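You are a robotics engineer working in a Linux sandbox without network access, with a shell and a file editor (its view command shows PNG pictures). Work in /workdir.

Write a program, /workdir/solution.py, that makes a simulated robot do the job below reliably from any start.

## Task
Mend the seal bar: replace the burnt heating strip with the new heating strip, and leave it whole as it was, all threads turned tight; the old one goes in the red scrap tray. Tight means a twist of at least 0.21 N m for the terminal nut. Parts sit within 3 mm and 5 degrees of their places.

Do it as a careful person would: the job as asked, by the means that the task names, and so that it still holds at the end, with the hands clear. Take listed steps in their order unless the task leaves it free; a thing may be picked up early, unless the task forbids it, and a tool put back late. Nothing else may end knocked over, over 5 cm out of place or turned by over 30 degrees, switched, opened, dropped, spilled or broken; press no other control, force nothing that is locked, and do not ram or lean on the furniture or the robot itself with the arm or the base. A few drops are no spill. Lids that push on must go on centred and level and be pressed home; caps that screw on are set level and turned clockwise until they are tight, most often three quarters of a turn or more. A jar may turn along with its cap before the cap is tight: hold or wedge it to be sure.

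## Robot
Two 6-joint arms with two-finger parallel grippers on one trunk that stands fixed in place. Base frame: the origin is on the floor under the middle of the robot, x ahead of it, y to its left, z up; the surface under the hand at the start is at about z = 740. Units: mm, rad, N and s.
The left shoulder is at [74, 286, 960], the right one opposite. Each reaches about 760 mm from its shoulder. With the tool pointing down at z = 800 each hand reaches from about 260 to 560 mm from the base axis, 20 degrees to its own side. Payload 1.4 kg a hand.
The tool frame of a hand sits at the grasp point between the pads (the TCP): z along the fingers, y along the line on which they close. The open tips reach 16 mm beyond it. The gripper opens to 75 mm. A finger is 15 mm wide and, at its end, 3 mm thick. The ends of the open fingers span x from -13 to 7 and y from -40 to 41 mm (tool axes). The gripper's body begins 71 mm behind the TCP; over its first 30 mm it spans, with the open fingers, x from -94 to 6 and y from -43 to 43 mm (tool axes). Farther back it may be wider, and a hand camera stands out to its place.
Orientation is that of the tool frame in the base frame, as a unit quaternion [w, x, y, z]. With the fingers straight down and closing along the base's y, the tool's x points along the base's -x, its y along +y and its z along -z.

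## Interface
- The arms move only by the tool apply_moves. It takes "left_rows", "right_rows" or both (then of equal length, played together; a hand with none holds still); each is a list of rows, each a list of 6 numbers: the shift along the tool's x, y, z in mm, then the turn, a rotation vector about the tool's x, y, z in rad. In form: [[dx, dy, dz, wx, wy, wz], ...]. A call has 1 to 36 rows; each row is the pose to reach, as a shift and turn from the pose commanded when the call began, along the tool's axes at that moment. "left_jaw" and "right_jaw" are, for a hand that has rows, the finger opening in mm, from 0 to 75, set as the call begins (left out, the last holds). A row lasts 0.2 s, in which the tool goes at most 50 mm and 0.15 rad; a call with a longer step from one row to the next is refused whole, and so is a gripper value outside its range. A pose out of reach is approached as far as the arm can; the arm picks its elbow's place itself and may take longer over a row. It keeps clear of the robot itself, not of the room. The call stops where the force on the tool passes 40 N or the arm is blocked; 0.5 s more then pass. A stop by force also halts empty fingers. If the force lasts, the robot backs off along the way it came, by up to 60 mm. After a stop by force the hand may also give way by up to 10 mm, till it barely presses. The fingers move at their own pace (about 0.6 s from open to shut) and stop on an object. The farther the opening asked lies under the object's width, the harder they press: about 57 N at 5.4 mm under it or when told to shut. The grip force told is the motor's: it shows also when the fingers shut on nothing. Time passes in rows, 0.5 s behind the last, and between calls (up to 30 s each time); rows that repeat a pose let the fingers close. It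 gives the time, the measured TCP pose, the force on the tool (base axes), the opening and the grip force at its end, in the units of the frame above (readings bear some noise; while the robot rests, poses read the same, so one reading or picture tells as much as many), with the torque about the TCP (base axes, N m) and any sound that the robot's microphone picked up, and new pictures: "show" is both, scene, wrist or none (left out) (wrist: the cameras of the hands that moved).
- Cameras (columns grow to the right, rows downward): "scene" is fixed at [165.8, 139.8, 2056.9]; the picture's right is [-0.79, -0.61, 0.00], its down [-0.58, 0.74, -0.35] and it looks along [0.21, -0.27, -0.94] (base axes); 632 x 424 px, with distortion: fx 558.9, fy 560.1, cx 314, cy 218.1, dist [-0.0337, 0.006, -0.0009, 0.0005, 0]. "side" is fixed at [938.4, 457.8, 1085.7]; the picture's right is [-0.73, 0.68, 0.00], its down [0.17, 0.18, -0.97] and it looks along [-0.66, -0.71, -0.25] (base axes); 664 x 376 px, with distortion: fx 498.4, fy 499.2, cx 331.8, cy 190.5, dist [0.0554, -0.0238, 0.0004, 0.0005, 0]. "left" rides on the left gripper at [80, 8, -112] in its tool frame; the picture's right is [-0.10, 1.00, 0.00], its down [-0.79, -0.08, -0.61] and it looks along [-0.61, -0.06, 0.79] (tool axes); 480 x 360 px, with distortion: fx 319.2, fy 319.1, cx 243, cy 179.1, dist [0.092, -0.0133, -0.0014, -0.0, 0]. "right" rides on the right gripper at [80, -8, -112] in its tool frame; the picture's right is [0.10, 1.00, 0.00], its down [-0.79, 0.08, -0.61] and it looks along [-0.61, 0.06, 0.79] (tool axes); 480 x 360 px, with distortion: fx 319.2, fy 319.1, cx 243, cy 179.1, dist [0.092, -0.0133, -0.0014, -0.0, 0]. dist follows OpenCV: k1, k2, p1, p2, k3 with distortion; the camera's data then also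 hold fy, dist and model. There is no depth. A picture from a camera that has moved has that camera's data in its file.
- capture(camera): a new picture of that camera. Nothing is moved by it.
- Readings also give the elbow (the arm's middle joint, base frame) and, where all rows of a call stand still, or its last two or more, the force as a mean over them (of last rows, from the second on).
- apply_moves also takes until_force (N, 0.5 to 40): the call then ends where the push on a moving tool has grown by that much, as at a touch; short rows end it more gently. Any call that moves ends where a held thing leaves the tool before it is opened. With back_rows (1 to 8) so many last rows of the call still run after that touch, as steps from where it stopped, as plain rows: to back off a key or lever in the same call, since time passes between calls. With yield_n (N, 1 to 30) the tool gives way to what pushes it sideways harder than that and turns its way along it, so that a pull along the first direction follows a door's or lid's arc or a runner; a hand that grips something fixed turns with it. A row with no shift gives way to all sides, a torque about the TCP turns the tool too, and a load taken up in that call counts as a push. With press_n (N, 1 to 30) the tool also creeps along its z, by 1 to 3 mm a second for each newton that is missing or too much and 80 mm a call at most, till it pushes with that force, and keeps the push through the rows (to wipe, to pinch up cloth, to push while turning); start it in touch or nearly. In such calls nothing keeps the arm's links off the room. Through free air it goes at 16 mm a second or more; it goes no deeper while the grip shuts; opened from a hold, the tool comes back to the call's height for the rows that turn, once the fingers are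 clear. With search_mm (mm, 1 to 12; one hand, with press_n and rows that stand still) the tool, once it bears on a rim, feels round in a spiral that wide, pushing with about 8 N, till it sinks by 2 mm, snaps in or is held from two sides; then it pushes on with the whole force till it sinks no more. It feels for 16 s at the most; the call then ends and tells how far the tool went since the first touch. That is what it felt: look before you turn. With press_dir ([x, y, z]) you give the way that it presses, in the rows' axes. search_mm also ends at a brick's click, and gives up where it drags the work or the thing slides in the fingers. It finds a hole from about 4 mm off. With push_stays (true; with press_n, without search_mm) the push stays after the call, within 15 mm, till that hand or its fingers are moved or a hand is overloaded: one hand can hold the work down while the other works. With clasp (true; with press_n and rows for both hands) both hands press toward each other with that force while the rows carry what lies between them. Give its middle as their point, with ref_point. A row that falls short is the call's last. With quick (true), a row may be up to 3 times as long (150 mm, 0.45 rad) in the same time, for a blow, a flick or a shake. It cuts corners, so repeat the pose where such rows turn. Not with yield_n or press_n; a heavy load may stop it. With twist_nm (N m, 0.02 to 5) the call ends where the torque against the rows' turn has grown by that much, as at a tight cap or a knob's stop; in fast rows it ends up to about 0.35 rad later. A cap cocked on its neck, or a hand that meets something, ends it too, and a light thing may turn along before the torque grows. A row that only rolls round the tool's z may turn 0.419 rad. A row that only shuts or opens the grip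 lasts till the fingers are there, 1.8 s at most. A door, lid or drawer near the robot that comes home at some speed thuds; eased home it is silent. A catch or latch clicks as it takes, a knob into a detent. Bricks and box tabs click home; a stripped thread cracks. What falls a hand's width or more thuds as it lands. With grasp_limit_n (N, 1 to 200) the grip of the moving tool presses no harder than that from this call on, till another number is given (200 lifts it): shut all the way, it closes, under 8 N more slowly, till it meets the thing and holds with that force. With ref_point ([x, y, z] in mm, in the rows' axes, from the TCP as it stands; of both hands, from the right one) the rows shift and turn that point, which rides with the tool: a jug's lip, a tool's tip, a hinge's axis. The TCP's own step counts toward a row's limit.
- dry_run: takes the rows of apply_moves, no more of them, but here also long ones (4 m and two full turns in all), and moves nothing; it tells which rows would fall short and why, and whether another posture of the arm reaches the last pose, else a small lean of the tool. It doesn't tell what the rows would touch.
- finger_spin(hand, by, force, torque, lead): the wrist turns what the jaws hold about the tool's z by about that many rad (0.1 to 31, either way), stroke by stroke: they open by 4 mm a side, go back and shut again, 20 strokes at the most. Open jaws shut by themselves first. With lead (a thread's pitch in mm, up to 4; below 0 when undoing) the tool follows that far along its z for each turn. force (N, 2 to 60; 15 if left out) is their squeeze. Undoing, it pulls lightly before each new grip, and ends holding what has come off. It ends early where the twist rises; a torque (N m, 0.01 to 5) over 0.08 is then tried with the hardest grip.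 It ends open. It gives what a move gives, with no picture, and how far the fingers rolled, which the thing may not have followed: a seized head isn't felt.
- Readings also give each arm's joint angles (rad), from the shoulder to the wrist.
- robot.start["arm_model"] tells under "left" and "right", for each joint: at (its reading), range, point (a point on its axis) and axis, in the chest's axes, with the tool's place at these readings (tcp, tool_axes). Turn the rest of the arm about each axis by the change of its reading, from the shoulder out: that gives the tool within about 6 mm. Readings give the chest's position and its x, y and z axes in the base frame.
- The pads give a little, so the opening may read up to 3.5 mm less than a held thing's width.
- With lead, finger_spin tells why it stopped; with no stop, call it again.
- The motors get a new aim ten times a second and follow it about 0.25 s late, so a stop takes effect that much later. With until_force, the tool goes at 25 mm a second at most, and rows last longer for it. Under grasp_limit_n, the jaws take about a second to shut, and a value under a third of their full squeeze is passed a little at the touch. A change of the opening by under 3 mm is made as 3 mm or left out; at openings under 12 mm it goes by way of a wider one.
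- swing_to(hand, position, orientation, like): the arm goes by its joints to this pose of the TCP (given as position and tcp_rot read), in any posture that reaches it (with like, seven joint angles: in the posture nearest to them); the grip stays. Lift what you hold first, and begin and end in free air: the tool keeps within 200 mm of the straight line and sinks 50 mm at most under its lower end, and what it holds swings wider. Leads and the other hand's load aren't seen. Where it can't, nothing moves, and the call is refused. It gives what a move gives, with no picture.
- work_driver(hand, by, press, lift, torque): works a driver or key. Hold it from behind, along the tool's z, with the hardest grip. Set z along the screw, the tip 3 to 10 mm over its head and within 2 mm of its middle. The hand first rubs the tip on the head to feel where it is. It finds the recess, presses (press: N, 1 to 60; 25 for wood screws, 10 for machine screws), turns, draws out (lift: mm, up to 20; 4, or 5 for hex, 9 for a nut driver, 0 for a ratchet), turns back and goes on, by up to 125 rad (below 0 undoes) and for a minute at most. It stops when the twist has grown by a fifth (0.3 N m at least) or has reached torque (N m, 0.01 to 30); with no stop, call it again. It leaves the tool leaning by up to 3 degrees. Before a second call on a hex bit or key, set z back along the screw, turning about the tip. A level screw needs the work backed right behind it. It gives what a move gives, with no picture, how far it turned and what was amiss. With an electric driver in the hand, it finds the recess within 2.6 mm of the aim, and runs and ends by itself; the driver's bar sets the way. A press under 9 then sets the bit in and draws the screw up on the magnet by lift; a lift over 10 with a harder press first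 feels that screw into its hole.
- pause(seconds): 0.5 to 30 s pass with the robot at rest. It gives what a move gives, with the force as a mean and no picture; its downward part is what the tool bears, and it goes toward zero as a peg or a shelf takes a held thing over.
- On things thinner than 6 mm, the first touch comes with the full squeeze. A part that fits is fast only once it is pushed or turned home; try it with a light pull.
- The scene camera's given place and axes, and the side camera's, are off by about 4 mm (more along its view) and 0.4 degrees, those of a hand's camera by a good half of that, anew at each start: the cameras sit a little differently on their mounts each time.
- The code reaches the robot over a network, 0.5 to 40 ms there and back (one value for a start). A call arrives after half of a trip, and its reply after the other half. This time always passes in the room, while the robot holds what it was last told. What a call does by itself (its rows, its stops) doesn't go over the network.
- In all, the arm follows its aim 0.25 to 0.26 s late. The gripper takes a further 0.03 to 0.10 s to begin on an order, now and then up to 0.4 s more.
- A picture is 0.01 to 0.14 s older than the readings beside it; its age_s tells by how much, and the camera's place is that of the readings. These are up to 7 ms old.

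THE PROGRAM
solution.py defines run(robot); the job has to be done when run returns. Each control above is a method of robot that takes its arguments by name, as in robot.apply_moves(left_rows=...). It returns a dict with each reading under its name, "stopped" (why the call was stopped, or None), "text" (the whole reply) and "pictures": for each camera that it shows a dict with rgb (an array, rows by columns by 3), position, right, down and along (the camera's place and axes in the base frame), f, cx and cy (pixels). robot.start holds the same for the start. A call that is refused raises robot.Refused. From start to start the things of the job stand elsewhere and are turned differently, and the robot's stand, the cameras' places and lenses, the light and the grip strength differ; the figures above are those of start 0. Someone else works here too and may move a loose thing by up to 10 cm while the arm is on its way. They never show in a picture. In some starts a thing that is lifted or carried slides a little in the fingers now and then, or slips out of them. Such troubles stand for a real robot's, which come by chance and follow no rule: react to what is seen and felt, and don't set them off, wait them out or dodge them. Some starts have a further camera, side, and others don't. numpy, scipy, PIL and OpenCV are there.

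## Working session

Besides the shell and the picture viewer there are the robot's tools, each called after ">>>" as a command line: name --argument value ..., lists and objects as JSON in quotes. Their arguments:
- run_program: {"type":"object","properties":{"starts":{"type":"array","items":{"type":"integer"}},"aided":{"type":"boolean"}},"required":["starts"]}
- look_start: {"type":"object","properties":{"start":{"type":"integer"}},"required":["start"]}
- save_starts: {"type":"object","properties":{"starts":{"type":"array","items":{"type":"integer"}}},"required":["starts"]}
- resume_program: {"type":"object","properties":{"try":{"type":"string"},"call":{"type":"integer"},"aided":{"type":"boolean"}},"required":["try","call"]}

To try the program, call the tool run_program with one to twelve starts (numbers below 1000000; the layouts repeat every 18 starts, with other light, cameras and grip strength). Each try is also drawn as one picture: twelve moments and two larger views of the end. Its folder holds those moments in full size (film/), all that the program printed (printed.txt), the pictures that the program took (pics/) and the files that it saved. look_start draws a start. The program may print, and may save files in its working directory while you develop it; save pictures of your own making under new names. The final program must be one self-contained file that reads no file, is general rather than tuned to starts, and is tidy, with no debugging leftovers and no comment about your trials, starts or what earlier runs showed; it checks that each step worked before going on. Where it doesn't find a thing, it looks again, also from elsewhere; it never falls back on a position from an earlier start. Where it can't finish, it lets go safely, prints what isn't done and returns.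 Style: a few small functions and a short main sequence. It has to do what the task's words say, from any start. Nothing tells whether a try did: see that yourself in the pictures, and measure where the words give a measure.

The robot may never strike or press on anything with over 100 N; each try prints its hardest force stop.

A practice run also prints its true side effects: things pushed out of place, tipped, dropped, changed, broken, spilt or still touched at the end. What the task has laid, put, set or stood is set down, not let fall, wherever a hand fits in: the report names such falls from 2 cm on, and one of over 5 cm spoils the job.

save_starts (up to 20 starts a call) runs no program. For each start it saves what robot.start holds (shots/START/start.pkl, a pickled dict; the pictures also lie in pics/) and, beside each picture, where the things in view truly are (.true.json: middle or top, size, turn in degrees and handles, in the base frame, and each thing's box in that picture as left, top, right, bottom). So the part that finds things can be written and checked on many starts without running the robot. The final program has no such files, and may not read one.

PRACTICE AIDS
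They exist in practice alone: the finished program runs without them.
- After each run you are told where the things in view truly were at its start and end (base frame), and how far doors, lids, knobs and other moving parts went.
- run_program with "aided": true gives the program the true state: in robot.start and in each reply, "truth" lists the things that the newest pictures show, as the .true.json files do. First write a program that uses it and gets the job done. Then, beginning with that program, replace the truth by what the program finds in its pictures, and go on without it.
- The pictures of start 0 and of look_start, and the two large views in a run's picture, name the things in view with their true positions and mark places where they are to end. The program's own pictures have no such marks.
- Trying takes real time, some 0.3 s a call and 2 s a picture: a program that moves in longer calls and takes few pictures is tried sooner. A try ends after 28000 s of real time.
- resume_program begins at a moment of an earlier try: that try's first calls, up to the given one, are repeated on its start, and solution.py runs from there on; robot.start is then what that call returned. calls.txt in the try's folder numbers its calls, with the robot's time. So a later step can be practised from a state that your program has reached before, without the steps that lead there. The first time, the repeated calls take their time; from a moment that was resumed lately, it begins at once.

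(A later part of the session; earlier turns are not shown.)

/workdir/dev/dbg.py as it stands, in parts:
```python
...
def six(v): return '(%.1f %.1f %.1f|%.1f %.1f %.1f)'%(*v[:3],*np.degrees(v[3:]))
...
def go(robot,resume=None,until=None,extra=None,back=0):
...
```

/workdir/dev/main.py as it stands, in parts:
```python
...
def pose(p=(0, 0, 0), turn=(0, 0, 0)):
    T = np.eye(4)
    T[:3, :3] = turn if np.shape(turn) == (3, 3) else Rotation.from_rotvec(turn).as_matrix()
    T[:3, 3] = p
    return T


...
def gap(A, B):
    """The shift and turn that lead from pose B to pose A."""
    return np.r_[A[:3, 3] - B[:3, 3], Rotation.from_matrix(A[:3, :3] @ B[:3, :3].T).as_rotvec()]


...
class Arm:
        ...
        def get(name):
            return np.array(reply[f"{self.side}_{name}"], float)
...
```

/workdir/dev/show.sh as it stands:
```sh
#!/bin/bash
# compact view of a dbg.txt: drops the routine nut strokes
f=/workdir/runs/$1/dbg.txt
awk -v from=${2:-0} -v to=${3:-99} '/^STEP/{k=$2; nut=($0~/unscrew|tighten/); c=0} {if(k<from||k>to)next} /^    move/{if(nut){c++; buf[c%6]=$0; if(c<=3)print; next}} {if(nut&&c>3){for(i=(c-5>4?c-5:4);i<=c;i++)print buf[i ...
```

View /workdir/view/a.jpg

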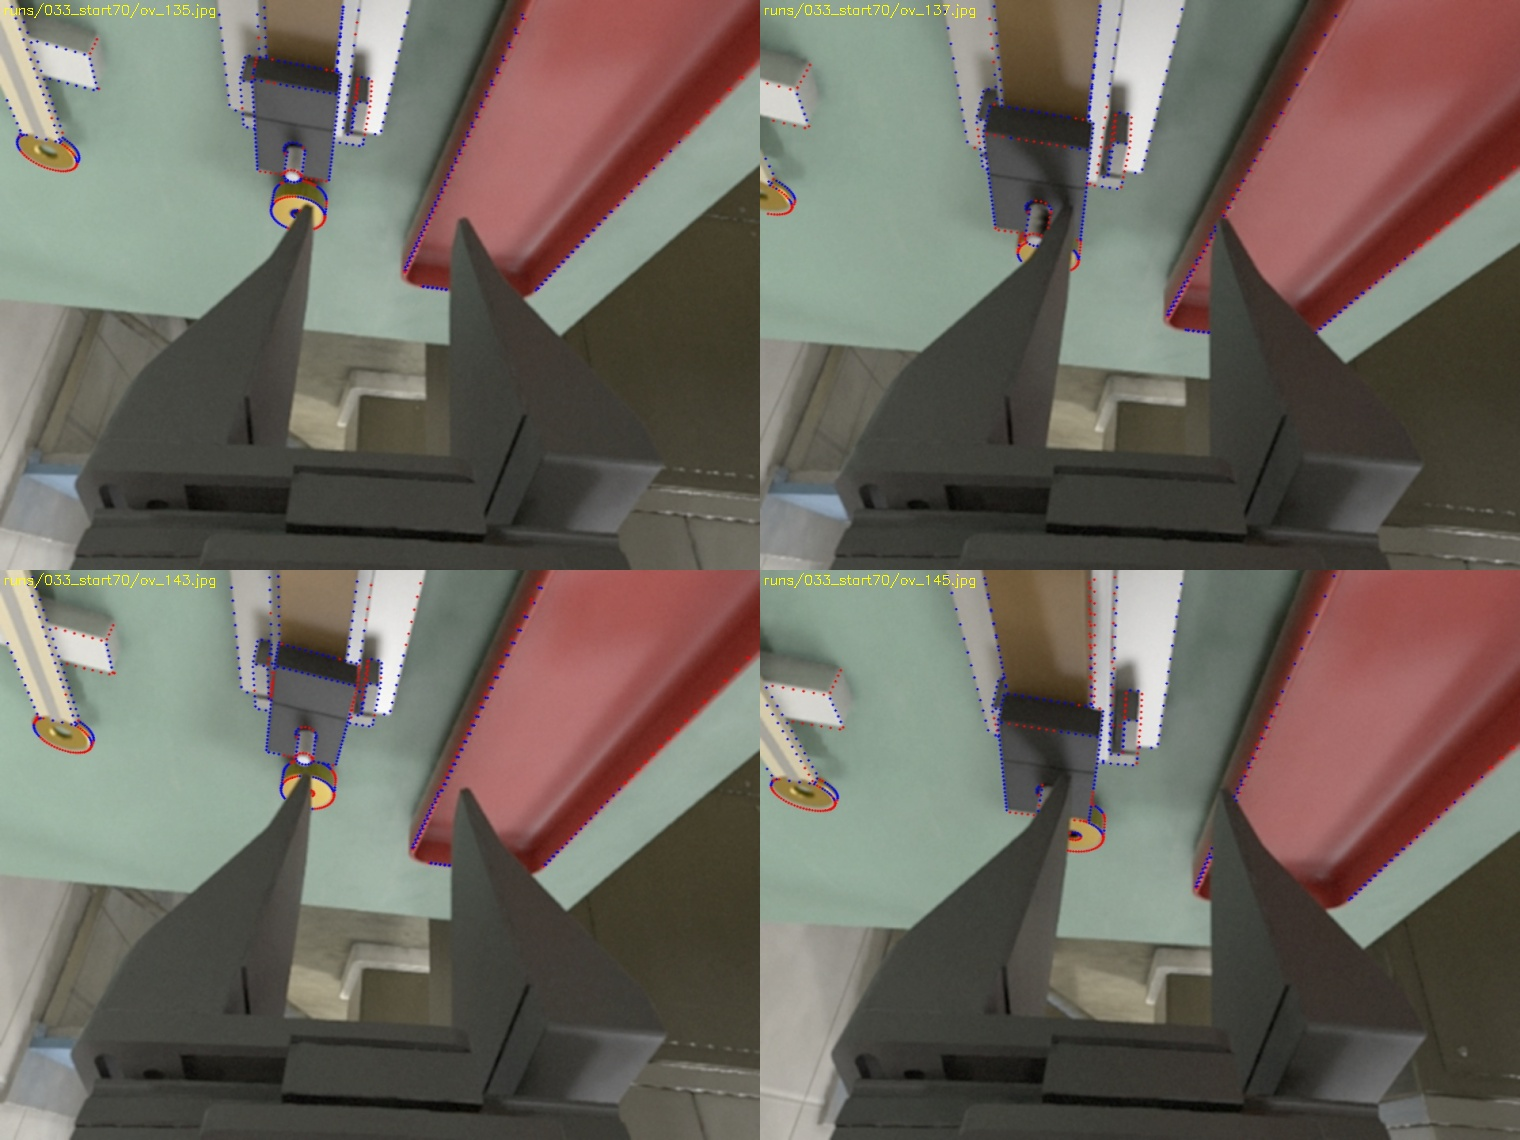

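```bash
cd /workdir; cat > dev/t40.py <<'E'
import sys,pickle
sys.path.insert(0,'/workdir/dev')
from dbg import *
run=sys.argv[1];a,b=int(sys.argv[2]),int(sys.argv[3])
log=pickle.load(open(f'/workdir/runs/{run}/log.pkl','rb'))
def P(r,s): return pose(r[s+'_position'],Rotation.from_quat(np.roll(r[s+'_tcp_rot'],-1)).as_matrix())
C={s:P(log[0]['r'],s) for s in('left','right')}
for l in log[1:]:
    for s in C:
        rows=l['kw'].get(s+'_rows')
        if rows:
            Cs=[C[s]@pose(r[:3],r[3:]) for r in rows]
            C[s]=Cs[-1]
            if l['r']['stopped']: C[s]=P(l['r'],s)
            if a<=l['n']<=b:
                print(l['n'],s,len(rows),six(gap(P(l['r'],s),C[s])),P(l['r'],s)[:3,3],np.round(l['r'][s+'_joint angles'],2).tolist())
                if 'out of reach' in l['r']['text']:
                    print(l['r']['text']);print(list(l['r']))
                    for c in Cs: print('   ',c[:3,3],six(gap(P(l['r'],s),c)))
E
python dev/t40.py 033_start70 112 138; grep -l "out of reach" runs/03*/dbg.txt; grep -h "!!" runs/03*/dbg.txt | grep -v twist | cut -c1-200 | sed 's/!! [0-9]*//' | sort | uniq -c | sort -rn | head -20
```

```text
112 right 20 (1.7 0.1 -2.3|0.0 0.1 -0.4) [ 255.  -315.   819.5] [0.08, -0.04, 0.0, 2.54, 0.57, 1.53, -0.96]
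113 right 20 (0.7 0.5 -0.7|0.1 0.3 0.4) [ 260.8 -325.9  821.9] [-0.33, -0.04, 0.0, 2.54, 0.57, 1.55, 1.03]
114 right 20 (2.5 1.6 -1.6|0.3 -0.0 -0.4) [ 255.8 -313.5  820.5] [0.08, -0.04, 0.0, 2.54, 0.58, 1.53, -0.96]
115 right 4 (-0.7 0.2 -4.1|0.2 0.9 0.1) [ 257.8 -314.3  842.6] [0.08, -0.1, 0.0, 2.48, 0.69, 1.53, -0.96]
117 right 10 (5.1 0.0 -3.9|-0.7 0.7 6.6) [ 249.3 -319.7  880.1] [-0.12, -0.33, 0.0, 2.49, 0.73, 1.51, -0.16]
t: 408.0
left_position: [246.1, 296.1, 1006.2]
left_tcp_rot: [0.001, 0.003, 1.0, -0.004]
left_ft_force: [0.5, 0.9, 0.4]
left_moment: [-0.02, -0.02, -0.05]
left_opening: 74.9
left_grasp_force: 0.1
left_joint angles: [0.012, -0.155, 0.0, 1.864, 1.431, 1.564, 0.007]
left_elbow: [38.9, 300.1, 1220.9]
right_position: [249.3, -319.7, 880.1]
right_tcp_rot: [0.129, -0.024, 0.991, 0.013]
right_ft_force: [2.0, 0.2, 0.2]
right_moment: [0.02, 0.02, 0.02]
right_opening: 44.2
right_grasp_force: 0.0
right_joint angles: [-0.122, -0.328, 0.0, 2.487, 0.728, 1.508, -0.162]
right_elbow: [-4.8, -292.2, 1210.0]
right hand out of reach, approached as far as the arm can: row 10 (row 10: the arm would meet the robot's body; short by 4.0 mm and 0.105 rad)
right joints allow a turn about the tool's z of: [0.0, -2.094]
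chest position: [-0.1, 0.1, 960.0]
chest axes: [[1.0, 0.0, 0.0], [0.0, 1.0, 0.0], [0.0, 0.0, 1.0]]
['stopped', 'text', 't', 'left_position', 'left_tcp_rot', 'left_ft_force', 'left_moment', 'left_opening', 'left_grasp_force', 'left_joint angles', 'left_elbow', 'right_position', 'right_tcp_rot', 'right_ft_force', 'right_moment', 'right_opening', 'right_grasp_force', 'right_joint angles', 'right_elbow', 'right hand out of reach, approached as far as the arm can', "right joints allow a turn about the tool's z of", 'chest position', 'chest axes', 'truth', 'pictures']
    [ 258.5 -314.5  846.7] (-9.2 -5.2 33.4|8.7 -7.5 -56.2)
    [ 259.1 -314.   850.7] (-9.8 -5.7 29.4|7.0 -6.5 -48.9)
    [ 257.9 -314.4  855.3] (-8.6 -5.3 24.8|6.0 -5.5 -42.0)
    [ 256.6 -315.   859.9] (-7.3 -4.7 20.2|4.9 -4.6 -35.0)
    [ 254.2 -315.5  863.7] (-4.9 -4.2 16.4|3.9 -3.8 -28.1)
    [ 249.9 -315.9  866.3] (-0.6 -3.8 13.8|2.7 -3.3 -21.2)
    [ 248.1 -316.5  870.4] (1.2 -3.2 9.7|1.7 -2.4 -14.3)
    [ 246.8 -318.4  874.9] (2.5 -1.3 5.2|1.2 -1.4 -7.3)
    [ 245.5 -319.2  879.4] (3.8 -0.5 0.7|0.3 -0.4 -0.4)
    [ 244.2 -319.7  884. ] (5.1 0.0 -3.9|-0.7 0.7 6.6)
119 right 2 (4.2 1.4 -2.5|-0.6 0.1 6.2) [ 258.8 -319.3  836.1] [-0.11, -0.19, 0.0, 2.59, 0.48, 1.51, -0.14]
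121 right 3 (3.9 0.5 -3.2|-0.9 0.4 6.5) [ 258.5 -319.6  816.9] [-0.11, -0.12, 0.0, 2.63, 0.38, 1.52, -0.15]
122 right 1 (3.7 1.6 -3.3|-0.5 0.5 6.3) [ 258.3 -318.5  816.8] [-0.11, -0.12, 0.0, 2.63, 0.39, 1.51, -0.14]
123 right 5 (-0.5 2.7 -8.8|0.0 1.4 5.7) [ 258.2 -319.1  843.9] [-0.11, -0.18, 0.0, 2.54, 0.56, 1.5, -0.22]
125 right 5 (7.9 9.1 -6.1|-0.3 1.0 6.9) [ 311.1 -395.3  837.3] [-0.38, 0.1, 0.0, 2.31, 0.49, 1.54, -0.03]
126 right 3 (10.2 4.8 -2.8|-0.9 0.7 6.8) [ 308.2 -395.7  781.8] [-0.38, 0.26, 0.0, 2.41, 0.24, 1.54, -0.03]
128 right 2 (10.4 5.3 -4.0|-0.7 0.8 6.5) [ 309.3 -398.6  774.5] [-0.39, 0.26, 0.0, 2.45, 0.15, 1.54, -0.03]
129 right 5 (9.6 3.1 4.6|-1.0 0.8 6.1) [ 305.9 -397.1  758.5] [-0.39, 0.32, 0.0, 2.47, 0.09, 1.54, -0.02]
130 right 1 (7.2 2.8 0.9|-0.7 1.0 5.3) [ 308.2 -395.1  758.8] [-0.37, 0.33, 0.0, 2.44, 0.13, 1.54, -0.08]
131 right 4 (5.2 4.7 -8.0|-1.1 1.7 5.7) [ 314.  -393.3  780.7] [-0.34, 0.28, 0.0, 2.38, 0.25, 1.55, -0.13]
133 right 4 (6.7 5.9 -9.7|-0.5 1.7 5.6) [ 319.8 -391.3  841.5] [-0.32, 0.13, 0.0, 2.25, 0.55, 1.56, -0.18]
134 right 12 (-20.1 20.0 -7.6|-0.7 0.5 5.5) [439.9 -77.9 854.7] [0.49, 0.51, 0.0, 1.7, 0.51, 1.4, -0.29]
136 right 3 (-26.9 25.7 -3.3|-0.5 0.9 6.6) [449.6 -69.  818. ] [0.5, 0.62, 0.0, 1.7, 0.41, 1.41, -0.29]
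138 right 6 (-28.1 28.2 13.6|-0.0 0.7 6.8) [450.3 -68.  815.9] [0.5, 0.62, 0.0, 1.7, 0.39, 1.4, -0.29]
runs/033_start70/dbg.txt
      9    stopped in row 17 (right hand): the torque grew by the amount asked; the commanded pose is now the measured one [('stopped in row 17 (right hand)', 'the torque grew by the amount asked; the c
      5    stopped in row 16 (right hand): the torque grew by the amount asked; the commanded pose is now the measured one [('stopped in row 16 (right hand)', 'the torque grew by the amount asked; the c
      3    stopped in row 18 (right hand): the torque grew by the amount asked; the commanded pose is now the measured one [('stopped in row 18 (right hand)', 'the torque grew by the amount asked; the c
      2    stopped in row 4 (right hand): the torque grew by the amount asked; the commanded pose is now the measured one [('stopped in row 4 (right hand)', 'the torque grew by the amount asked; the com
      2    stopped in row 3 (right hand): the torque grew by the amount asked; the commanded pose is now the measured one [('stopped in row 3 (right hand)', 'the torque grew by the amount asked; the com
      2    stopped in row 15 (right hand): the torque grew by the amount asked; the commanded pose is now the measured one [('stopped in row 15 (right hand)', 'the torque grew by the amount asked; the c
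      1    stopped in row 3 (right hand): the held thing left the tool; the commanded pose is now the measured one [('stopped in row 3 (right hand)', 'the held thing left the tool; the commanded pose is
      1    stopped in row 20 (right hand): the torque grew by the amount asked; the commanded pose is now the measured one [('stopped in row 20 (right hand)', 'the torque grew by the amount asked; the c
      1    stopped in row 19 (right hand): the torque grew by the amount asked; the commanded pose is now the measured one [('stopped in row 19 (right hand)', 'the torque grew by the amount asked; the c
      1    stopped in row 14 (right hand): the torque grew by the amount asked; the commanded pose is now the measured one [('stopped in row 14 (right hand)', 'the torque grew by the amount asked; the c
      1    stopped in row 12 (right hand): the torque grew by the amount asked; the commanded pose is now the measured one [('stopped in row 12 (right hand)', 'the torque grew by the amount asked; the c
      1    stopped in row 10 (right hand): the torque grew by the amount asked; the commanded pose is now the measured one [('stopped in row 10 (right hand)', 'the torque grew by the amount asked; the c
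      1    None [('right hand out of reach, approached as far as the arm can', "row 10 (row 10: the arm would meet the robot's body; short by 4.0 mm and 0.105 rad)")]
```

```bash
cd /workdir; for s in 56 58 61 63 66 68 69 71; do echo == $s; awk '/^STEP/{k=$2} /MISHAP/{print k, $0}' runs/033_start$s/dbg.txt | cut -c1-170; done; dev/show.sh 033_start66 1 4 230 | head -60
```

```text
== 56
14   MISHAP 372 the clamp has turned under the nut tighten<persist
14   MISHAP 424 the clamp has turned under the nut tighten<persist
== 58
16   MISHAP 432 the clamp has turned under the nut tighten<persist
16   MISHAP 456 the end clamp is not seen at its place pin<look<let_go
16   MISHAP 500 the nut has not come tight tighten<persist
== 61
11   MISHAP 295 the end clamp does not go on sink<thread<transfer<refit<persist
== 63
10   MISHAP 246 the cover does not go down thread<transfer<refit<persist
10   MISHAP 272 the cover does not go down thread<transfer<refit<persist
== 66
3   MISHAP 120 the end clamp is not seen at its place pin<look<nut_height
3   MISHAP 167 the end clamp is not seen at its place pin<look<nut_height
3   MISHAP 216 the end clamp is not seen at its place pin<look<nut_height
3   MISHAP 263 the end clamp is not seen at its place pin<look<nut_height
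3   MISHAP 310 the end clamp is not seen at its place pin<look<nut_height
3   MISHAP 357 the end clamp is not seen at its place pin<look<nut_height
3   MISHAP 357 giving up after 6 attempts persist
== 68
11   MISHAP 277 the bar is not seen clearly thread<transfer<refit<persist
11   MISHAP 299 the bar is not seen clearly thread<transfer<refit<persist
11   MISHAP 323 the bar is not seen clearly thread<transfer<refit<persist
13   MISHAP 409 the terminal nut is not seen at its place pin<look<approach
13   MISHAP 459 the terminal nut does not go on sink<thread<transfer<refit<persist
13   MISHAP 469 the left arm cannot reach its goal track<move<goto<use<approach
13   MISHAP 470 the left arm cannot reach its goal track<move<goto<use<approach
13   MISHAP 471 the left arm cannot reach its goal track<move<goto<use<approach
13   MISHAP 472 the left arm cannot reach its goal track<move<goto<use<approach
13   MISHAP 472 giving up after 6 attempts persist
== 69
2   MISHAP 73 the terminal nut is not seen at its place pin<look<let_go
10   MISHAP 258 the cover is not seen at its place pin<look<approach
11   MISHAP 309 the bar is not seen clearly thread<transfer<refit<persist
11   MISHAP 331 the bar is not seen clearly thread<transfer<refit<persist
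13   MISHAP 398 the bar is not seen clearly thread<transfer<refit<persist
== 71
3   MISHAP 121 the end clamp is not seen at its place pin<look<nut_height
3   MISHAP 168 the end clamp is not seen at its place pin<look<nut_height
10   MISHAP 342 the cover does not go down thread<transfer<refit<persist
10   MISHAP 377 the far end of the cover is not down check_far_end<thread<transfer<refit<persist
10   MISHAP 396 the cover does not go down thread<transfer<refit<persist
14   MISHAP 545 the clamp has turned under the nut tighten<persist
STEP 1 unscrew a nut n=3 t=0
  fingers 0.90 (1.1 -0.1 -4.4|-0.0 -0.0 -0.0)
  look 6  | jig 0.81 arm(-9.7 -0.2 -1.3|1.2 2.6 -4.2) | seal bar 0.82 0.7 -0.0 0.0 -0.1°
  look 8  | jig 0.78 arm(2.9 -1.2 0.1|-0.2 0.3 -0.4) | seal bar 0.78 0.5 -0.0 0.0 -0.1° | terminal  0.80 0.0 -0.1 -1.0 0.0°
  look 10  | jig 0.78 arm(-0.4 -0.1 -0.7|0.3 0.1 -0.0) | seal bar 0.79 0.9 0.4 0.0 -0.1° | terminal  0.77 0.4 -0.3 -0.7 -0.0°
  look 12  | jig 0.75 arm(-0.7 2.7 1.3|0.6 0.1 0.1) | seal bar 0.68 0.8 0.2 0.0 -0.1° | terminal  0.85 -0.3 -0.5 0.7 0.0°
  look 14  | jig 0.76 arm(0.4 0.3 0.9|0.2 -0.0 -0.1) | seal bar 0.71 0.7 0.1 0.0 -0.1° | terminal  0.84 0.0 -0.2 0.3 -0.0°
    move 15 r (-0.7 -0.3 -0.7|-0.1 0.2 -0.0) F [-0.1 -0.8  1.7] M 0.05 jaw 45.1
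  face right lean 12 19
    move 16 r (-0.2 3.7 -1.7|0.6 0.1 -0.1) F [-6.2 -1.1  0.5] M -0.08 jaw 26.6
    move 17 r (-0.5 -0.3 -0.2|-0.1 0.1 -0.1) F [-6.3 -1.8  0.3] M 0.04 jaw 39.6
    move 45 r (-0.2 -0.3 -1.0|0.1 0.0 -0.0) F [-6.6 -2.7  0.3] M 0.01 jaw 40.0
    move 46 r (-1.0 2.3 -2.5|0.1 0.1 0.1) F [-4.8 -1.5 -0.5] M 0.00 jaw 26.3
    move 47 r (-0.3 -0.1 0.1|-0.0 0.1 -0.2) F [1.2 0.5 0.3] M 0.04 jaw 40.3
    move 48 r (-0.6 0.6 -2.4|0.1 0.1 -0.2) F [-6.1 -1.8  1. ] M -0.04 jaw 26.6
    move 49 r (-0.3 -0.4 -0.4|-0.0 -0.2 -0.0) F [-1.4 -0.2  1.7] M 0.06 jaw 39.6
    move 50 r (-0.9 0.8 -2.7|-0.0 0.3 -0.2) F [-3.4 -0.7 -0.4] M -0.02 jaw 26.6
  look 52  | jig 0.78 arm(-0.5 -1.1 -1.1|-0.3 0.2 0.1) | seal bar 0.79 0.6 -0.3 0.0 -0.3° | terminal  0.83 -0.4 0.7 0.6 -0.0° | end clamp 0.74 0.4 1.4 0.0 -19.0°
  truth [('new heati', [603.0, 47.0, 756.0], -78.0, 0), ('non-stick', [506.0, -35.0, 775.0], -90.0, 0), ('end clamp', [506.0, 115.0, 787.0], -90.0, 0), ('end clamp', [506.0, -186.0, 787.0], 90.0, 0), ('terminal ', [506.0, 123.0, 8
STEP 2 lay it aside n=52 t=0
  plan 0.2s right lean 12 grip [-3.   0.  20.9] to [ 510. -280.  740.] -0
  look 55  | jig 0.78 arm(-0.8 1.0 -0.1|0.1 0.1 0.1) | seal bar 0.80 0.9 -0.5 0.0 -0.2° | terminal  0.80 0.0 0.6 -1.9 -0.0°
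  look 57  | jig 0.75 arm(0.4 -0.7 0.9|-0.1 -0.1 -0.3) | seal bar 0.76 1.1 -0.5 0.0 -0.0° | terminal  0.73 0.2 0.1 -0.2 0.0°
    move 58 r (-0.2 0.5 -1.1|-0.1 0.1 0.0) F [ 0.1 -0.7  0.7] M -0.03 jaw 43.7
    move 59 r  F [1.7 0.7 2.7] M -0.01 jaw 26.3
    move 60 r (-2.4 -0.5 -2.9|-0.1 0.5 0.1) F [-0.4 -0.9 -2.5] M 0.01 jaw 26.3
  look 61  | jig 0.76 arm(-0.3 -0.2 0.1|-0.0 0.1 0.2) | seal bar 0.78 1.0 -0.4 0.0 -0.1° | load 0.84 0.83 (-1.2 0.2 0.2|-0.0 0.3 -0.0) at [157.7  -1.3  87.3]
  look 64  | jig 0.70 arm(-0.4 -0.1 -0.6|0.1 0.2 -0.2) | seal bar 0.73 0.6 -0.3 0.0 -0.1° | load 0.79 0.80 (-1.1 0.2 0.2|0.0 0.2 -0.0) at [250.3   6.7  27.9]
    move 66 r (-1.0 0.4 1.7|0.2 0.1 0.1) F [-0.1  1.   2.7] M 0.04 jaw 26.3
  look 69  | jig 0.70 arm(-0.4 -0.6 -0.5|-0.0 0.1 -0.1) | seal bar 0.71 0.2 -0.3 0.0 -0.2° | terminal  0.63 -3.9 0.5 0.0 0.3°
  truth [('new heati', [603.0, 47.0, 756.0], -78.0, 0), ('non-stick', [506.0, -35.0, 775.0], -90.0, 0), ('end clamp', [506.0, 116.0, 787.0], -90.0, 0), ('end clamp', [506.0, -186.0, 787.0], 90.0, 0), ('terminal ', [506.0, 123.0, 8
STEP 3 unscrew a nut n=69 t=0
  fingers 0.88 (-0.1 -0.6 -3.2|0.0 -0.0 0.0)
  look 74  | jig 0.73 arm(-3.1 4.0 1.6|2.1 -2.0 -3.4) | seal bar 0.70 0.5 -0.5 0.0 -0.2°
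  look 76  | jig 0.73 arm(-0.6 -1.8 1.7|-0.6 0.2 -0.2) | seal bar 0.75 1.1 -0.4 0.0 0.1° | terminal  0.81 -0.2 0.6 0.2 0.0°
  look 78  | jig 0.75 arm(-0.4 1.4 -1.3|0.0 0.1 0.2) | seal bar 0.70 1.8 -0.6 0.0 0.1° | terminal  0.73 0.2 -0.1 -1.5 -0.0°
  look 80  | jig 0.64 arm(1.2 1.4 -1.3|0.2 0.1 0.2) | seal bar 0.74 1.3 -0.9 0.0 0.2° | terminal  0.69 -0.1 -0.5 -1.5 0.0°
  look 82  | jig 0.67 arm(0.5 0.3 -0.7|0.0 0.1 -0.1) | seal bar 0.72 0.6 -1.0 0.0 0.0° | terminal  0.69 0.1 -0.7 -0.7 -0.0°
    move 83 l (-1.6 0.7 -1.6|0.2 0.4 -0.2) F [ 3.2 -1.1  0.9] M -0.01 jaw 45.1
  face left lean 12 19
    move 84 l (-0.3 2.3 1.2|0.4 0.3 -0.4) F [-4.8  1.3  1.1] M -0.09 jaw 26.6
    move 85 l (0.0 -0.4 -0.5|-0.2 -0.2 -0.0) F [-7.5  2.8  1.1] M 0.06 jaw 40.0
    move 113 l (-0.2 0.1 -1.6|0.1 0.3 -0.1) F [-4.5  1.3 -0.7] M 0.01 jaw 39.6
    move 114 l (0.4 3.1 1.6|0.5 0.1 -0.1) F [-1.8  0.6  1.9] M -0.07 jaw 26.6
    move 115 l (0.2 0.3 -1.5|0.4 -0.1 -0.1) F [-1.6  0.7  0.6] M 0.05 jaw 39.6
    move 116 l (1.0 2.9 1.1|0.4 0.2 -0.3) F [-6.   2.9  0.7] M -0.04 jaw 26.3
    move 117 l (0.1 -0.5 -1.5|-0.1 0.3 -0.3) F [-5.8  1.9 -0.5] M 0.04 jaw 40.3
    move 118 l (0.8 1.9 1.4|0.3 -0.0 -0.0) F [-1.3  1.2  2.6] M -0.03 jaw 26.6
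  MISHAP 120 the end clamp is not seen at its place pin<look<nut_height
  look 120  | jig 0.72 arm(-0.6 -0.6 -0.3|-0.1 0.1 -0.0) | seal bar 0.64 0.8 -0.1 0.0 0.2° | terminal  0.71 0.2 0.5 0.7 -0.0° | end clamp 0.28
    move 121 l  F [ 0.7 -0.4 -1.8] M -0.02 jaw 43.7
  look 123  | jig 0.49 arm(-0.1 0.4 0.0|0.0 0.1 0.1) | seal bar 0.39 | terminal  0.74 0.1 0.1 -0.4 0.0°
  look 125  | jig 0.70 arm(0.0 -0.1 0.3|-0.1 0.0 0.1) | seal bar 0.67 1.1 -0.1 0.0 0.2° | terminal  0.82 0.0 -0.1 -1.3 -0.0°
  look 127  | jig 0.60 arm(0.4 0.5 0.3|0.2 -0.1 0.1) | seal bar 0.63 0.7 0.1 0.0 0.2° | terminal  0.70 -0.1 -0.7 -0.7 0.0°
  look 129  | jig 0.62 arm(0.2 0.0 -0.4|-0.0 0.0 -0.1) | seal bar 0.55 0.3 0.4 0.0 0.1° | terminal  0.66 0.0 -0.9 -0.7 0.0°
    move 130 l (-0.4 -0.2 -0.7|-0.1 -0.0 -0.0) F [0.7 0.4 0.8] M -0.01 jaw 43.7
  face left lean 12 19
    move 131 l (0.1 1.2 0.6|0.3 0.2 -0.2) F [-4.4  2.5  0.8] M -0.02 jaw 26.3
    move 160 l (0.1 -0.3 0.3|-0.1 0.1 -0.1) F [-7.1  3.1  1.2] M -0.01 jaw 40.0
    move 161 l (0.1 0.7 3.3|0.1 -0.1 -0.2) F [-1.5 -0.2  2.1] M -0.01 jaw 26.3
```

```bash
cd /workdir; for s in 56 58 71; do echo == $s; grep STEP runs/033_start$s/dbg.txt | tr '\n' ';'; echo; done; dev/show.sh 033_start71 3 3 230 | head -24;  dev/show.sh 033_start56 14 14 230 | head -70
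```

```text
== 56
STEP 0 find the parts n=0 t=0;STEP 1 unscrew a nut n=3 t=0;STEP 2 lay it aside n=52 t=0;STEP 3 unscrew a nut n=72 t=0;STEP 4 lay it aside n=121 t=0;STEP 5 take off a clamp n=137 t=0;STEP 6 take off a clamp n=154 t=0;STEP 7 take off the cover n=171 t=0;STEP 8 scrap the burnt strip n=188 t=0;STEP 9 fit the new strip n=208 t=0;STEP 10 put the cover back n=232 t=0;STEP 11 put a clamp back n=259 t=0;STEP 12 put a clamp back n=281 t=0;STEP 13 put a nut back n=302 t=0;STEP 14 tighten it n=323 t=0;STEP 15 put a nut back n=472 t=0;STEP 16 tighten it n=491 t=0;
== 58
STEP 0 find the parts n=0 t=0;STEP 1 unscrew a nut n=3 t=0;STEP 2 lay it aside n=52 t=0;STEP 3 unscrew a nut n=68 t=0;STEP 4 lay it aside n=115 t=0;STEP 5 take off a clamp n=131 t=0;STEP 6 take off a clamp n=148 t=0;STEP 7 take off the cover n=165 t=0;STEP 8 scrap the burnt strip n=182 t=0;STEP 9 fit the new strip n=202 t=0;STEP 10 put the cover back n=226 t=0;STEP 11 put a clamp back n=256 t=0;STEP 12 put a clamp back n=276 t=0;STEP 13 put a nut back n=296 t=0;STEP 14 tighten it n=316 t=0;STEP 15 put a nut back n=364 t=0;STEP 16 tighten it n=383 t=0;
== 71
STEP 0 find the parts n=0 t=0;STEP 1 unscrew a nut n=3 t=0;STEP 2 lay it aside n=52 t=0;STEP 3 unscrew a nut n=72 t=0;STEP 4 lay it aside n=215 t=0;STEP 5 take off a clamp n=231 t=0;STEP 6 take off a clamp n=248 t=0;STEP 7 take off the cover n=265 t=0;STEP 8 scrap the burnt strip n=282 t=0;STEP 9 fit the new strip n=302 t=0;STEP 10 put the cover back n=326 t=0;STEP 11 put a clamp back n=429 t=0;STEP 12 put a clamp back n=451 t=0;STEP 13 put a nut back n=472 t=0;STEP 14 tighten it n=495 t=0;STEP 15 put a nut back n=588 t=0;STEP 16 tighten it n=613 t=0;
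STEP 3 unscrew a nut n=72 t=0
  look 77  | jig 0.73 arm(0.7 1.4 -0.0|0.7 -0.3 -0.3) | seal bar 0.58 0.3 0.5 0.0 -0.2° | terminal  0.81 0.1 -0.7 -1.6 0.0°
  look 79  | jig 0.69 arm(0.4 0.6 1.0|0.3 -0.1 -0.6) | seal bar 0.58 -0.8 1.1 0.0 0.4° | terminal  0.74 0.3 0.2 0.3 0.0°
  look 81  | jig 0.74 arm(0.3 2.2 2.0|0.6 -0.5 0.0) | seal bar 0.79 -0.1 0.2 0.0 0.1° | terminal  0.75 -0.2 -0.1 -0.2 -0.0°
  look 83  | jig 0.69 arm(-0.5 0.3 0.4|0.2 -0.1 -0.4) | seal bar 0.70 0.5 -0.3 0.0 -0.1° | terminal  0.79 -0.3 -0.3 0.2 0.0°
    move 84 r (-1.5 -0.4 0.1|-0.2 0.1 0.2) F [-2.1 -0.2  1. ] M 0.01 jaw 43.6
  face right lean 0 19
    move 85 r (-1.3 0.9 -2.4|0.2 0.4 -0.1) F [ 1.8  0.4 -3.5] M -0.04 jaw 26.6
    move 86 r (-0.4 -0.1 0.3|-0.1 -0.1 -0.2) F [0.8 0.7 0.4] M 0.02 jaw 39.7
    move 114 r (0.2 -0.0 -0.2|0.0 -0.1 0.0) F [ 3.8  1.1 -1.2] M 0.05 jaw 39.8
    move 115 r (-0.3 2.4 -0.5|0.3 0.1 0.2) F [ 1.7 -0.7 -0.3] M -0.02 jaw 26.2
    move 116 r (-0.9 -0.6 -0.7|-0.2 -0.0 -0.1) F [1.6 0.8 0.3] M 0.03 jaw 40.2
    move 117 r (-0.9 2.7 -0.3|0.2 0.1 0.2) F [ 1.3 -0.1 -0.8] M -0.03 jaw 26.9
    move 118 r (1.1 -0.0 -0.4|-0.0 0.0 0.0) F [2.6 1.3 0.5] M 0.04 jaw 39.8
    move 119 r (-0.6 2.4 -0.4|0.3 -0.0 0.4) F [ 2.7  0.2 -0.6] M -0.04 jaw 26.2
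  MISHAP 121 the end clamp is not seen at its place pin<look<nut_height
  look 121  | jig 0.77 arm(0.9 0.0 -1.1|0.1 0.1 -0.1) | seal bar 0.65 0.4 0.3 0.0 -0.1° | terminal  0.80 0.6 0.2 -1.3 0.0° | end clamp 0.31
    move 122 r  F [ 0.8 -1.1 -1.4] M 0.00 jaw 44.2
  look 124  | jig 0.70 arm(0.2 0.4 -0.2|0.2 0.1 0.1) | seal bar 0.57 0.3 0.5 0.0 -0.1° | terminal  0.78 0.1 -0.1 -0.8 -0.0°
  look 126  | jig 0.69 arm(0.1 0.3 -0.2|0.2 0.1 0.1) | seal bar 0.52 -0.7 1.0 0.0 0.0° | terminal  0.74 1.0 -0.4 1.0 -0.0°
  look 128  | jig 0.74 arm(0.0 -0.0 0.5|0.0 -0.1 -0.2) | seal bar 0.80 0.1 0.7 0.0 -0.2° | terminal  0.76 -0.7 -0.2 -0.4 0.0°
  look 130  | jig 0.68 arm(-0.2 0.4 0.1|0.2 0.0 -0.0) | seal bar 0.65 0.6 0.2 0.0 -0.3° | terminal  0.78 -0.1 -0.1 0.6 -0.0°
    move 131 r (-0.5 0.7 -1.0|0.3 0.2 0.1) F [-0.7  0.8  1.2] M 0.00 jaw 44.2
  face right lean 0 19
STEP 14 tighten it n=323 t=0
  look 327  | jig 0.58 arm(-2.6 2.5 0.8|0.2 0.4 0.9) | seal bar 0.52 -0.5 0.0 0.0 0.1° | terminal  0.78 0.3 -0.4 -0.8 0.0°
  look 329  | jig 0.77 arm(-1.4 0.5 -0.6|0.1 0.3 0.1) | seal bar 0.68 -0.0 -0.1 0.0 0.2° | terminal  0.80 0.4 0.2 -0.7 -0.0°
  look 331  | jig 0.61 arm(0.6 -0.1 -3.2|-0.1 -0.1 0.5) | seal bar 0.58 -0.6 0.3 0.0 0.0° | terminal  0.89 -0.7 0.6 -0.8 -0.0°
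  look 333  | jig 0.62 arm(1.1 -0.9 -1.0|-0.1 -0.1 -0.1) | seal bar 0.55 -0.6 0.1 0.0 0.0° | terminal  0.84 -0.4 1.0 -0.3 0.0°
    move 334 r (-0.2 2.1 -1.8|0.0 0.1 0.0) F [-1.5 -1.1  0.8] M 0.01 jaw 45.2
  face right lean 22 19
    move 335 r (1.2 -1.9 1.9|-0.8 -0.0 0.2) F [-0.4 -1.5  0.8] M 0.06 jaw 26.9
    move 336 r (1.9 -1.1 -2.1|0.1 -0.0 -0.2) F [-4.8 -2.2  0.1] M -0.07 jaw 39.8
    move 359 r (-0.5 -0.6 2.9|-0.2 -0.1 0.6) F [ 1.4 -0.1  2.5] M 0.04 jaw 26.9
    move 360 r (0.9 -2.0 -2.3|-0.4 0.1 -0.2) F [-9.5 -4.1  0.1] M -0.07 jaw 39.8
    move 361 r (0.4 -1.8 0.8|-0.6 -0.3 0.7) F [-6.5 -5.5  1.7] M 0.10 jaw 26.2
    move 362 r (0.6 -2.3 -1.9|-0.1 0.1 -0.5) F [-5.4 -2.1 -1.2] M -0.03 jaw 40.5
    move 363 r (-0.3 -0.6 2.1|-0.5 0.3 0.1) F [-6.9 -6.5  0.5] M 0.04 jaw 26.9
    move 364 r (0.7 -1.4 -0.4|0.2 0.1 -0.0) F [-5.4 -3.5 -0.5] M -0.05 jaw 39.8
  !! 365 stopped in row 17 (right hand): the torque grew by the amount asked; the commanded pose is now the measured one [('stopped in row 17 (right hand)', 'the torque grew by the amount asked; the commanded pose is now the measu
    move 365 r (0.2 -3.5 3.3|-0.2 0.5 25.1) F [2.7 2.3 2.3] M -0.07 jaw 26.2
  look 372  | jig 0.53 arm(-1.5 0.5 0.4|-0.1 0.3 0.6) | seal bar 0.43 | terminal  0.75 0.7 -1.1 0.4 0.0° | end clamp 0.72 0.5 0.3 0.0 13.3°
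  MISHAP 372 the clamp has turned under the nut tighten<persist
    move 373 r  F [-0.2  0.7 -0.7] M 0.03 jaw 44.2
  look 375  | jig 0.61 arm(-0.3 -0.3 0.0|-0.1 0.0 0.1) | seal bar 0.53 -0.6 0.4 0.0 -0.0° | terminal  0.89 -0.5 0.4 -2.5 0.0°
  look 377  | jig 0.58 arm(-0.7 -0.5 -0.3|-0.1 0.2 0.3) | seal bar 0.49 -0.7 1.0 0.0 -0.2° | terminal  0.82 1.0 -0.4 0.8 -0.0°
  look 379  | jig 0.57 arm(0.1 0.4 -0.0|-0.0 -0.0 0.1) | seal bar 0.48 -0.3 0.2 0.0 0.0° | terminal  0.73 0.2 -0.6 0.1 0.0°
  look 381  | jig 0.58 arm(-0.3 1.0 -0.3|0.0 0.0 0.2) | seal bar 0.52 -0.4 0.3 0.0 -0.0° | terminal  0.76 0.0 -0.1 0.4 0.0°
    move 382 r (-0.4 -0.7 -0.9|0.1 0.2 0.6) F [0.1 0.5 0.6] M -0.01 jaw 44.2
  face right lean 22 19
    move 383 r (-0.7 2.4 -4.6|0.8 0.9 0.7) F [-9.6 -3.7 -1.6] M -0.07 jaw 26.9
  look 385  | jig 0.65 arm(0.3 -1.1 -0.9|-0.2 -0.0 -0.0) | seal bar 0.57 -0.0 -0.4 0.0 0.1° | terminal  0.86 -1.2 1.0 -0.9 0.0° | end clamp 0.65 -0.3 0.6 0.0 13.1°
  plan 0.1s right lean 22 grip [ 6.4 -0.  18.1] to [477.2 -22.8 780. ] -135
  look 388  | jig 0.70 arm(0.2 -1.0 -0.3|-0.1 0.0 0.1) | seal bar 0.62 -0.2 0.5 0.0 -0.1° | end clamp 0.65 -2.9 -4.3 0.0 31.4°
  look 390  | jig 0.63 arm(-0.1 -0.3 0.1|0.0 0.1 -0.1) | seal bar 0.50 0.3 0.2 0.0 0.2° | end clamp 0.74 -1.0 -0.6 0.0 -27.9°
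    move 391 r (-0.4 0.0 -3.3|-0.4 0.1 0.3) F [-3.1 -2.9 -0.2] M 0.00 jaw 40.8
  look 395  | jig 0.64 arm(-0.6 -0.8 -0.5|-0.1 0.1 0.4) | seal bar 0.67 0.8 1.1 0.0 0.2° | end clamp 0.71 -0.6 -0.8 0.0 -19.5°
  look 398  | jig 0.65 arm(0.3 -0.0 -0.8|0.2 -0.0 -0.5) | seal bar 0.62 0.9 0.5 0.0 0.3° | terminal  0.76 -0.1 -1.3 0.6 -0.0°
  look 400  | jig 0.74 arm(-1.0 0.9 -0.2|0.2 0.2 0.1) | seal bar 0.70 0.4 1.2 0.0 -0.1° | terminal  0.83 0.2 0.0 -0.8 0.0°
  look 402  | jig 0.72 arm(-0.1 -0.5 1.1|-0.0 0.2 -0.7) | seal bar 0.70 0.5 0.8 0.0 0.2° | terminal  0.89 -0.5 0.3 0.2 0.0°
  look 404  | jig 0.66 arm(0.7 -0.6 1.2|-0.1 -0.1 -0.3) | seal bar 0.63 0.4 1.0 0.0 0.2° | terminal  0.87 -0.2 0.3 0.0 -0.0°
    move 405 r (-1.3 -2.0 -3.6|-0.4 0.4 0.1) F [0.  1.4 1. ] M -0.03 jaw 44.5
  face right lean 22 19
  !! 406 stopped in row 16 (right hand): the torque grew by the amount asked; the commanded pose is now the measured one [('stopped in row 16 (right hand)', 'the torque grew by the amount asked; the commanded pose is now the measu
    move 406 r (0.2 -3.3 1.2|-0.4 -0.2 27.8) F [0.9 1.3 2.1] M 0.00 jaw 26.2
    move 415 r (1.5 -0.5 -0.2|0.0 0.1 -0.0) F [-7.8 -3.3 -0.7] M 0.01 jaw 40.1
  !! 416 stopped in row 3 (right hand): the torque grew by the amount asked; the commanded pose is now the measured one [('stopped in row 3 (right hand)', 'the torque grew by the amount asked; the commanded pose is now the measure
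    move 416 r (5.2 -7.7 2.4|0.5 0.1 135.4) F [3.6 2.7 1.3] M -0.18 jaw 26.9
  look 424  | jig 0.66 arm(-0.2 -0.1 -0.6|-0.0 0.1 0.1) | seal bar 0.57 -0.6 0.3 0.0 -0.1° | terminal  0.81 0.5 0.7 -1.7 -0.0° | end clamp 0.68 0.3 0.2 0.0 -7.4°
  MISHAP 424 the clamp has turned under the nut tighten<persist
    move 425 r  F [-0.2  0.  -1.9] M -0.01 jaw 44.2
  fingers 0.89 (0.0 -0.0 -0.1|-0.0 0.0 0.0)
  look 428  | jig 0.58 arm(-5.0 1.0 -0.1|1.8 -0.5 -1.7) | seal bar 0.59 -0.7 0.5 0.0 -0.1°
  look 430  | jig 0.73 arm(-0.3 -1.9 -0.5|-1.0 0.9 -1.1) | seal bar 0.67 -0.5 0.2 0.0 -0.0° | terminal  0.86 -0.4 0.2 0.6 0.0°
  look 432  | jig 0.55 arm(-3.6 1.1 0.3|0.2 0.3 -0.5) | seal bar 0.52 0.5 0.1 0.0 0.2° | terminal  0.80 0.4 -0.2 -0.1 0.0°
  look 434  | jig 0.53 arm(-0.7 4.1 -0.8|0.9 0.0 -0.0) | seal bar 0.49 0.6 -0.2 0.0 0.1° | terminal  0.81 0.2 -0.6 -0.1 -0.0°
  look 436  | jig 0.59 arm(-0.1 -0.3 -0.1|-0.1 0.0 -0.2) | seal bar 0.53 0.8 -0.4 0.0 0.2° | terminal  0.78 0.4 -0.2 0.3 -0.0°
    move 437 r (-0.3 -1.8 -2.2|-0.2 -0.1 0.3) F [ 0.9 -0.2  0.2] M 0.07 jaw 44.2
  face right lean 22 19
    move 438 r (-1.6 5.0 -2.2|1.5 0.9 0.5) F [-5.5 -0.8 -1.4] M -0.07 jaw 26.2
  look 440  | jig 0.62 arm(-0.0 -0.2 -1.2|-0.0 0.0 0.1) | seal bar 0.63 0.3 -1.0 0.0 0.2° | terminal  0.87 -0.9 0.8 -0.5 0.0° | end clamp 0.69 -0.6 1.0 0.0 27.1°
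  plan 0.1s right lean 22 grip [ 6.4 -0.  18.1] to [477.4 -23.1 780. ] -135
  look 443  | jig 0.58 arm(-0.0 -0.7 0.5|-0.2 -0.1 0.8) | seal bar 0.65 -0.1 0.3 0.0 -0.2° | end clamp 0.65 -0.6 -0.3 0.0 26.3°
  look 445  | jig 0.51 arm(-0.4 -0.1 -0.3|-0.0 0.0 -0.0) | seal bar 0.52 0.1 0.5 0.0 -0.2° | end clamp 0.70 -0.5 0.5 0.0 8.5°
    move 446 r (-0.2 -0.9 -1.9|-0.1 0.2 -0.0) F [1.5 1.6 0.6] M -0.02 jaw 41.1
  look 450  | jig 0.63 arm(0.1 -1.0 -0.5|-0.0 0.1 -0.7) | seal bar 0.54 0.8 0.0 0.0 0.1° | end clamp 0.73 -0.4 -0.5 0.0 -0.5°
  look 453  | jig 0.49 arm(-0.7 1.0 -0.5|0.0 0.1 0.3) | seal bar 0.48 0.5 0.1 0.0 -0.0° | terminal  0.79 0.2 -0.5 -0.2 -0.0°
  look 455  | jig 0.73 arm(-0.6 0.3 -0.2|0.0 0.1 -0.4) | seal bar 0.68 0.7 0.0 0.0 0.0° | terminal  0.83 -0.2 0.3 0.1 0.0°
  look 457  | jig 0.51 arm(0.6 0.1 -0.1|-0.0 -0.2 0.4) | seal bar 0.50 -0.2 0.5 0.0 -0.3° | terminal  0.89 -0.4 0.3 -0.5 -0.0°
  look 459  | jig 0.49 arm(-0.1 0.1 0.2|-0.0 -0.1 0.1) | seal bar 0.46 | terminal  0.86 -0.2 0.4 -0.0 -0.0°
    move 460 r (-0.0 -0.1 1.8|-0.4 0.3 0.2) F [-0.5 -0.6  0.3] M -0.01 jaw 42.5
  face right lean 22 19
  !! 461 stopped in row 19 (right hand): the torque grew by the amount asked; the commanded pose is now the measured one [('stopped in row 19 (right hand)', 'the torque grew by the amount asked; the commanded pose is now the measu
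    move 461 r (0.7 -2.6 4.3|-0.8 -0.7 11.6) F [1.4 1.5 2. ] M -0.02 jaw 26.9
```

```bash
cd /workdir; cat > solution.py <<X
import sys
sys.path.insert(0,'/workdir/dev')
import dbg
def run(robot):
    dbg.TRACE=1
    dbg.main.ATTEMPTS=1
    dbg.go(robot,resume=('033_start66',69),until=4)
X
```

```text
(no output)
```

>>> resume_program --try "033_start66" --call 69 --aided true

```text
start 66: the program ran to its end; ended at 421 s after 87 calls; force stops 0; side effects: none; picture: runs/034_start66/film.png
truly, at the start (base frame, mm): new heating strip middle [603.0, 47.0, 756.0], turned -78.0 degrees; non-stick cover middle [506.0, -35.0, 775.0], turned -90.0 degrees; end clamp middle [506.0, 115.0, 787.0], turned -90.0 degrees; end clamp middle [506.0, -185.0, 787.0], turned 90.0 degrees; terminal nut middle [506.0, 123.0, 802.0], turned -90.0 degrees; terminal nut middle [506.0, -193.0, 802.0], turned -90.0 degrees; scrap top [370.0, -81.0, 744.0], turned -90.0 degrees; dash type block middle [397.0, -498.0, 761.0], turned -90.0 degrees; slash type block middle [397.0, -548.0, 761.0], turned -90.0 degrees; figure six type block middle [463.0, -498.0, 761.0], turned -90.0 degrees; slash type block middle [463.0, -548.0, 761.0], turned -90.0 degrees; frame nut middle [366.0, -635.0, 748.0], turned 90.0 degrees; type tray middle [496.0, -523.0, 746.0], turned -90.0 degrees; figure eight type block middle [529.0, -498.0, 761.0], turned -90.0 degrees; figure two type block middle [529.0, -548.0, 761.0], turned -90.0 degrees; figure seven type block middle [595.0, -498.0, 761.0], turned -90.0 degrees
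truly, at the end (base frame, mm): new heating strip middle [603.0, 47.0, 756.0], turned -78.0 degrees; non-stick cover middle [506.0, -38.0, 775.0], turned -90.0 degrees; end clamp middle [507.0, 116.0, 787.0], turned -70.0 degrees; end clamp middle [505.0, -186.0, 787.0], turned 90.0 degrees; terminal nut middle [505.0, 123.0, 808.0], turned -125.0 degrees; terminal nut middle [512.0, -283.0, 748.0], turned -135.0 degrees; scrap top [370.0, -81.0, 744.0], turned -90.0 degrees; dash type block middle [397.0, -498.0, 761.0], turned -90.0 degrees; slash type block middle [397.0, -548.0, 761.0], turned -90.0 degrees; frame nut middle [366.0, -635.0, 748.0], turned 90.0 degrees; figure six type block middle [463.0, -498.0, 761.0], turned -90.0 degrees; slash type block middle [463.0, -548.0, 761.0], turned -90.0 degrees
```

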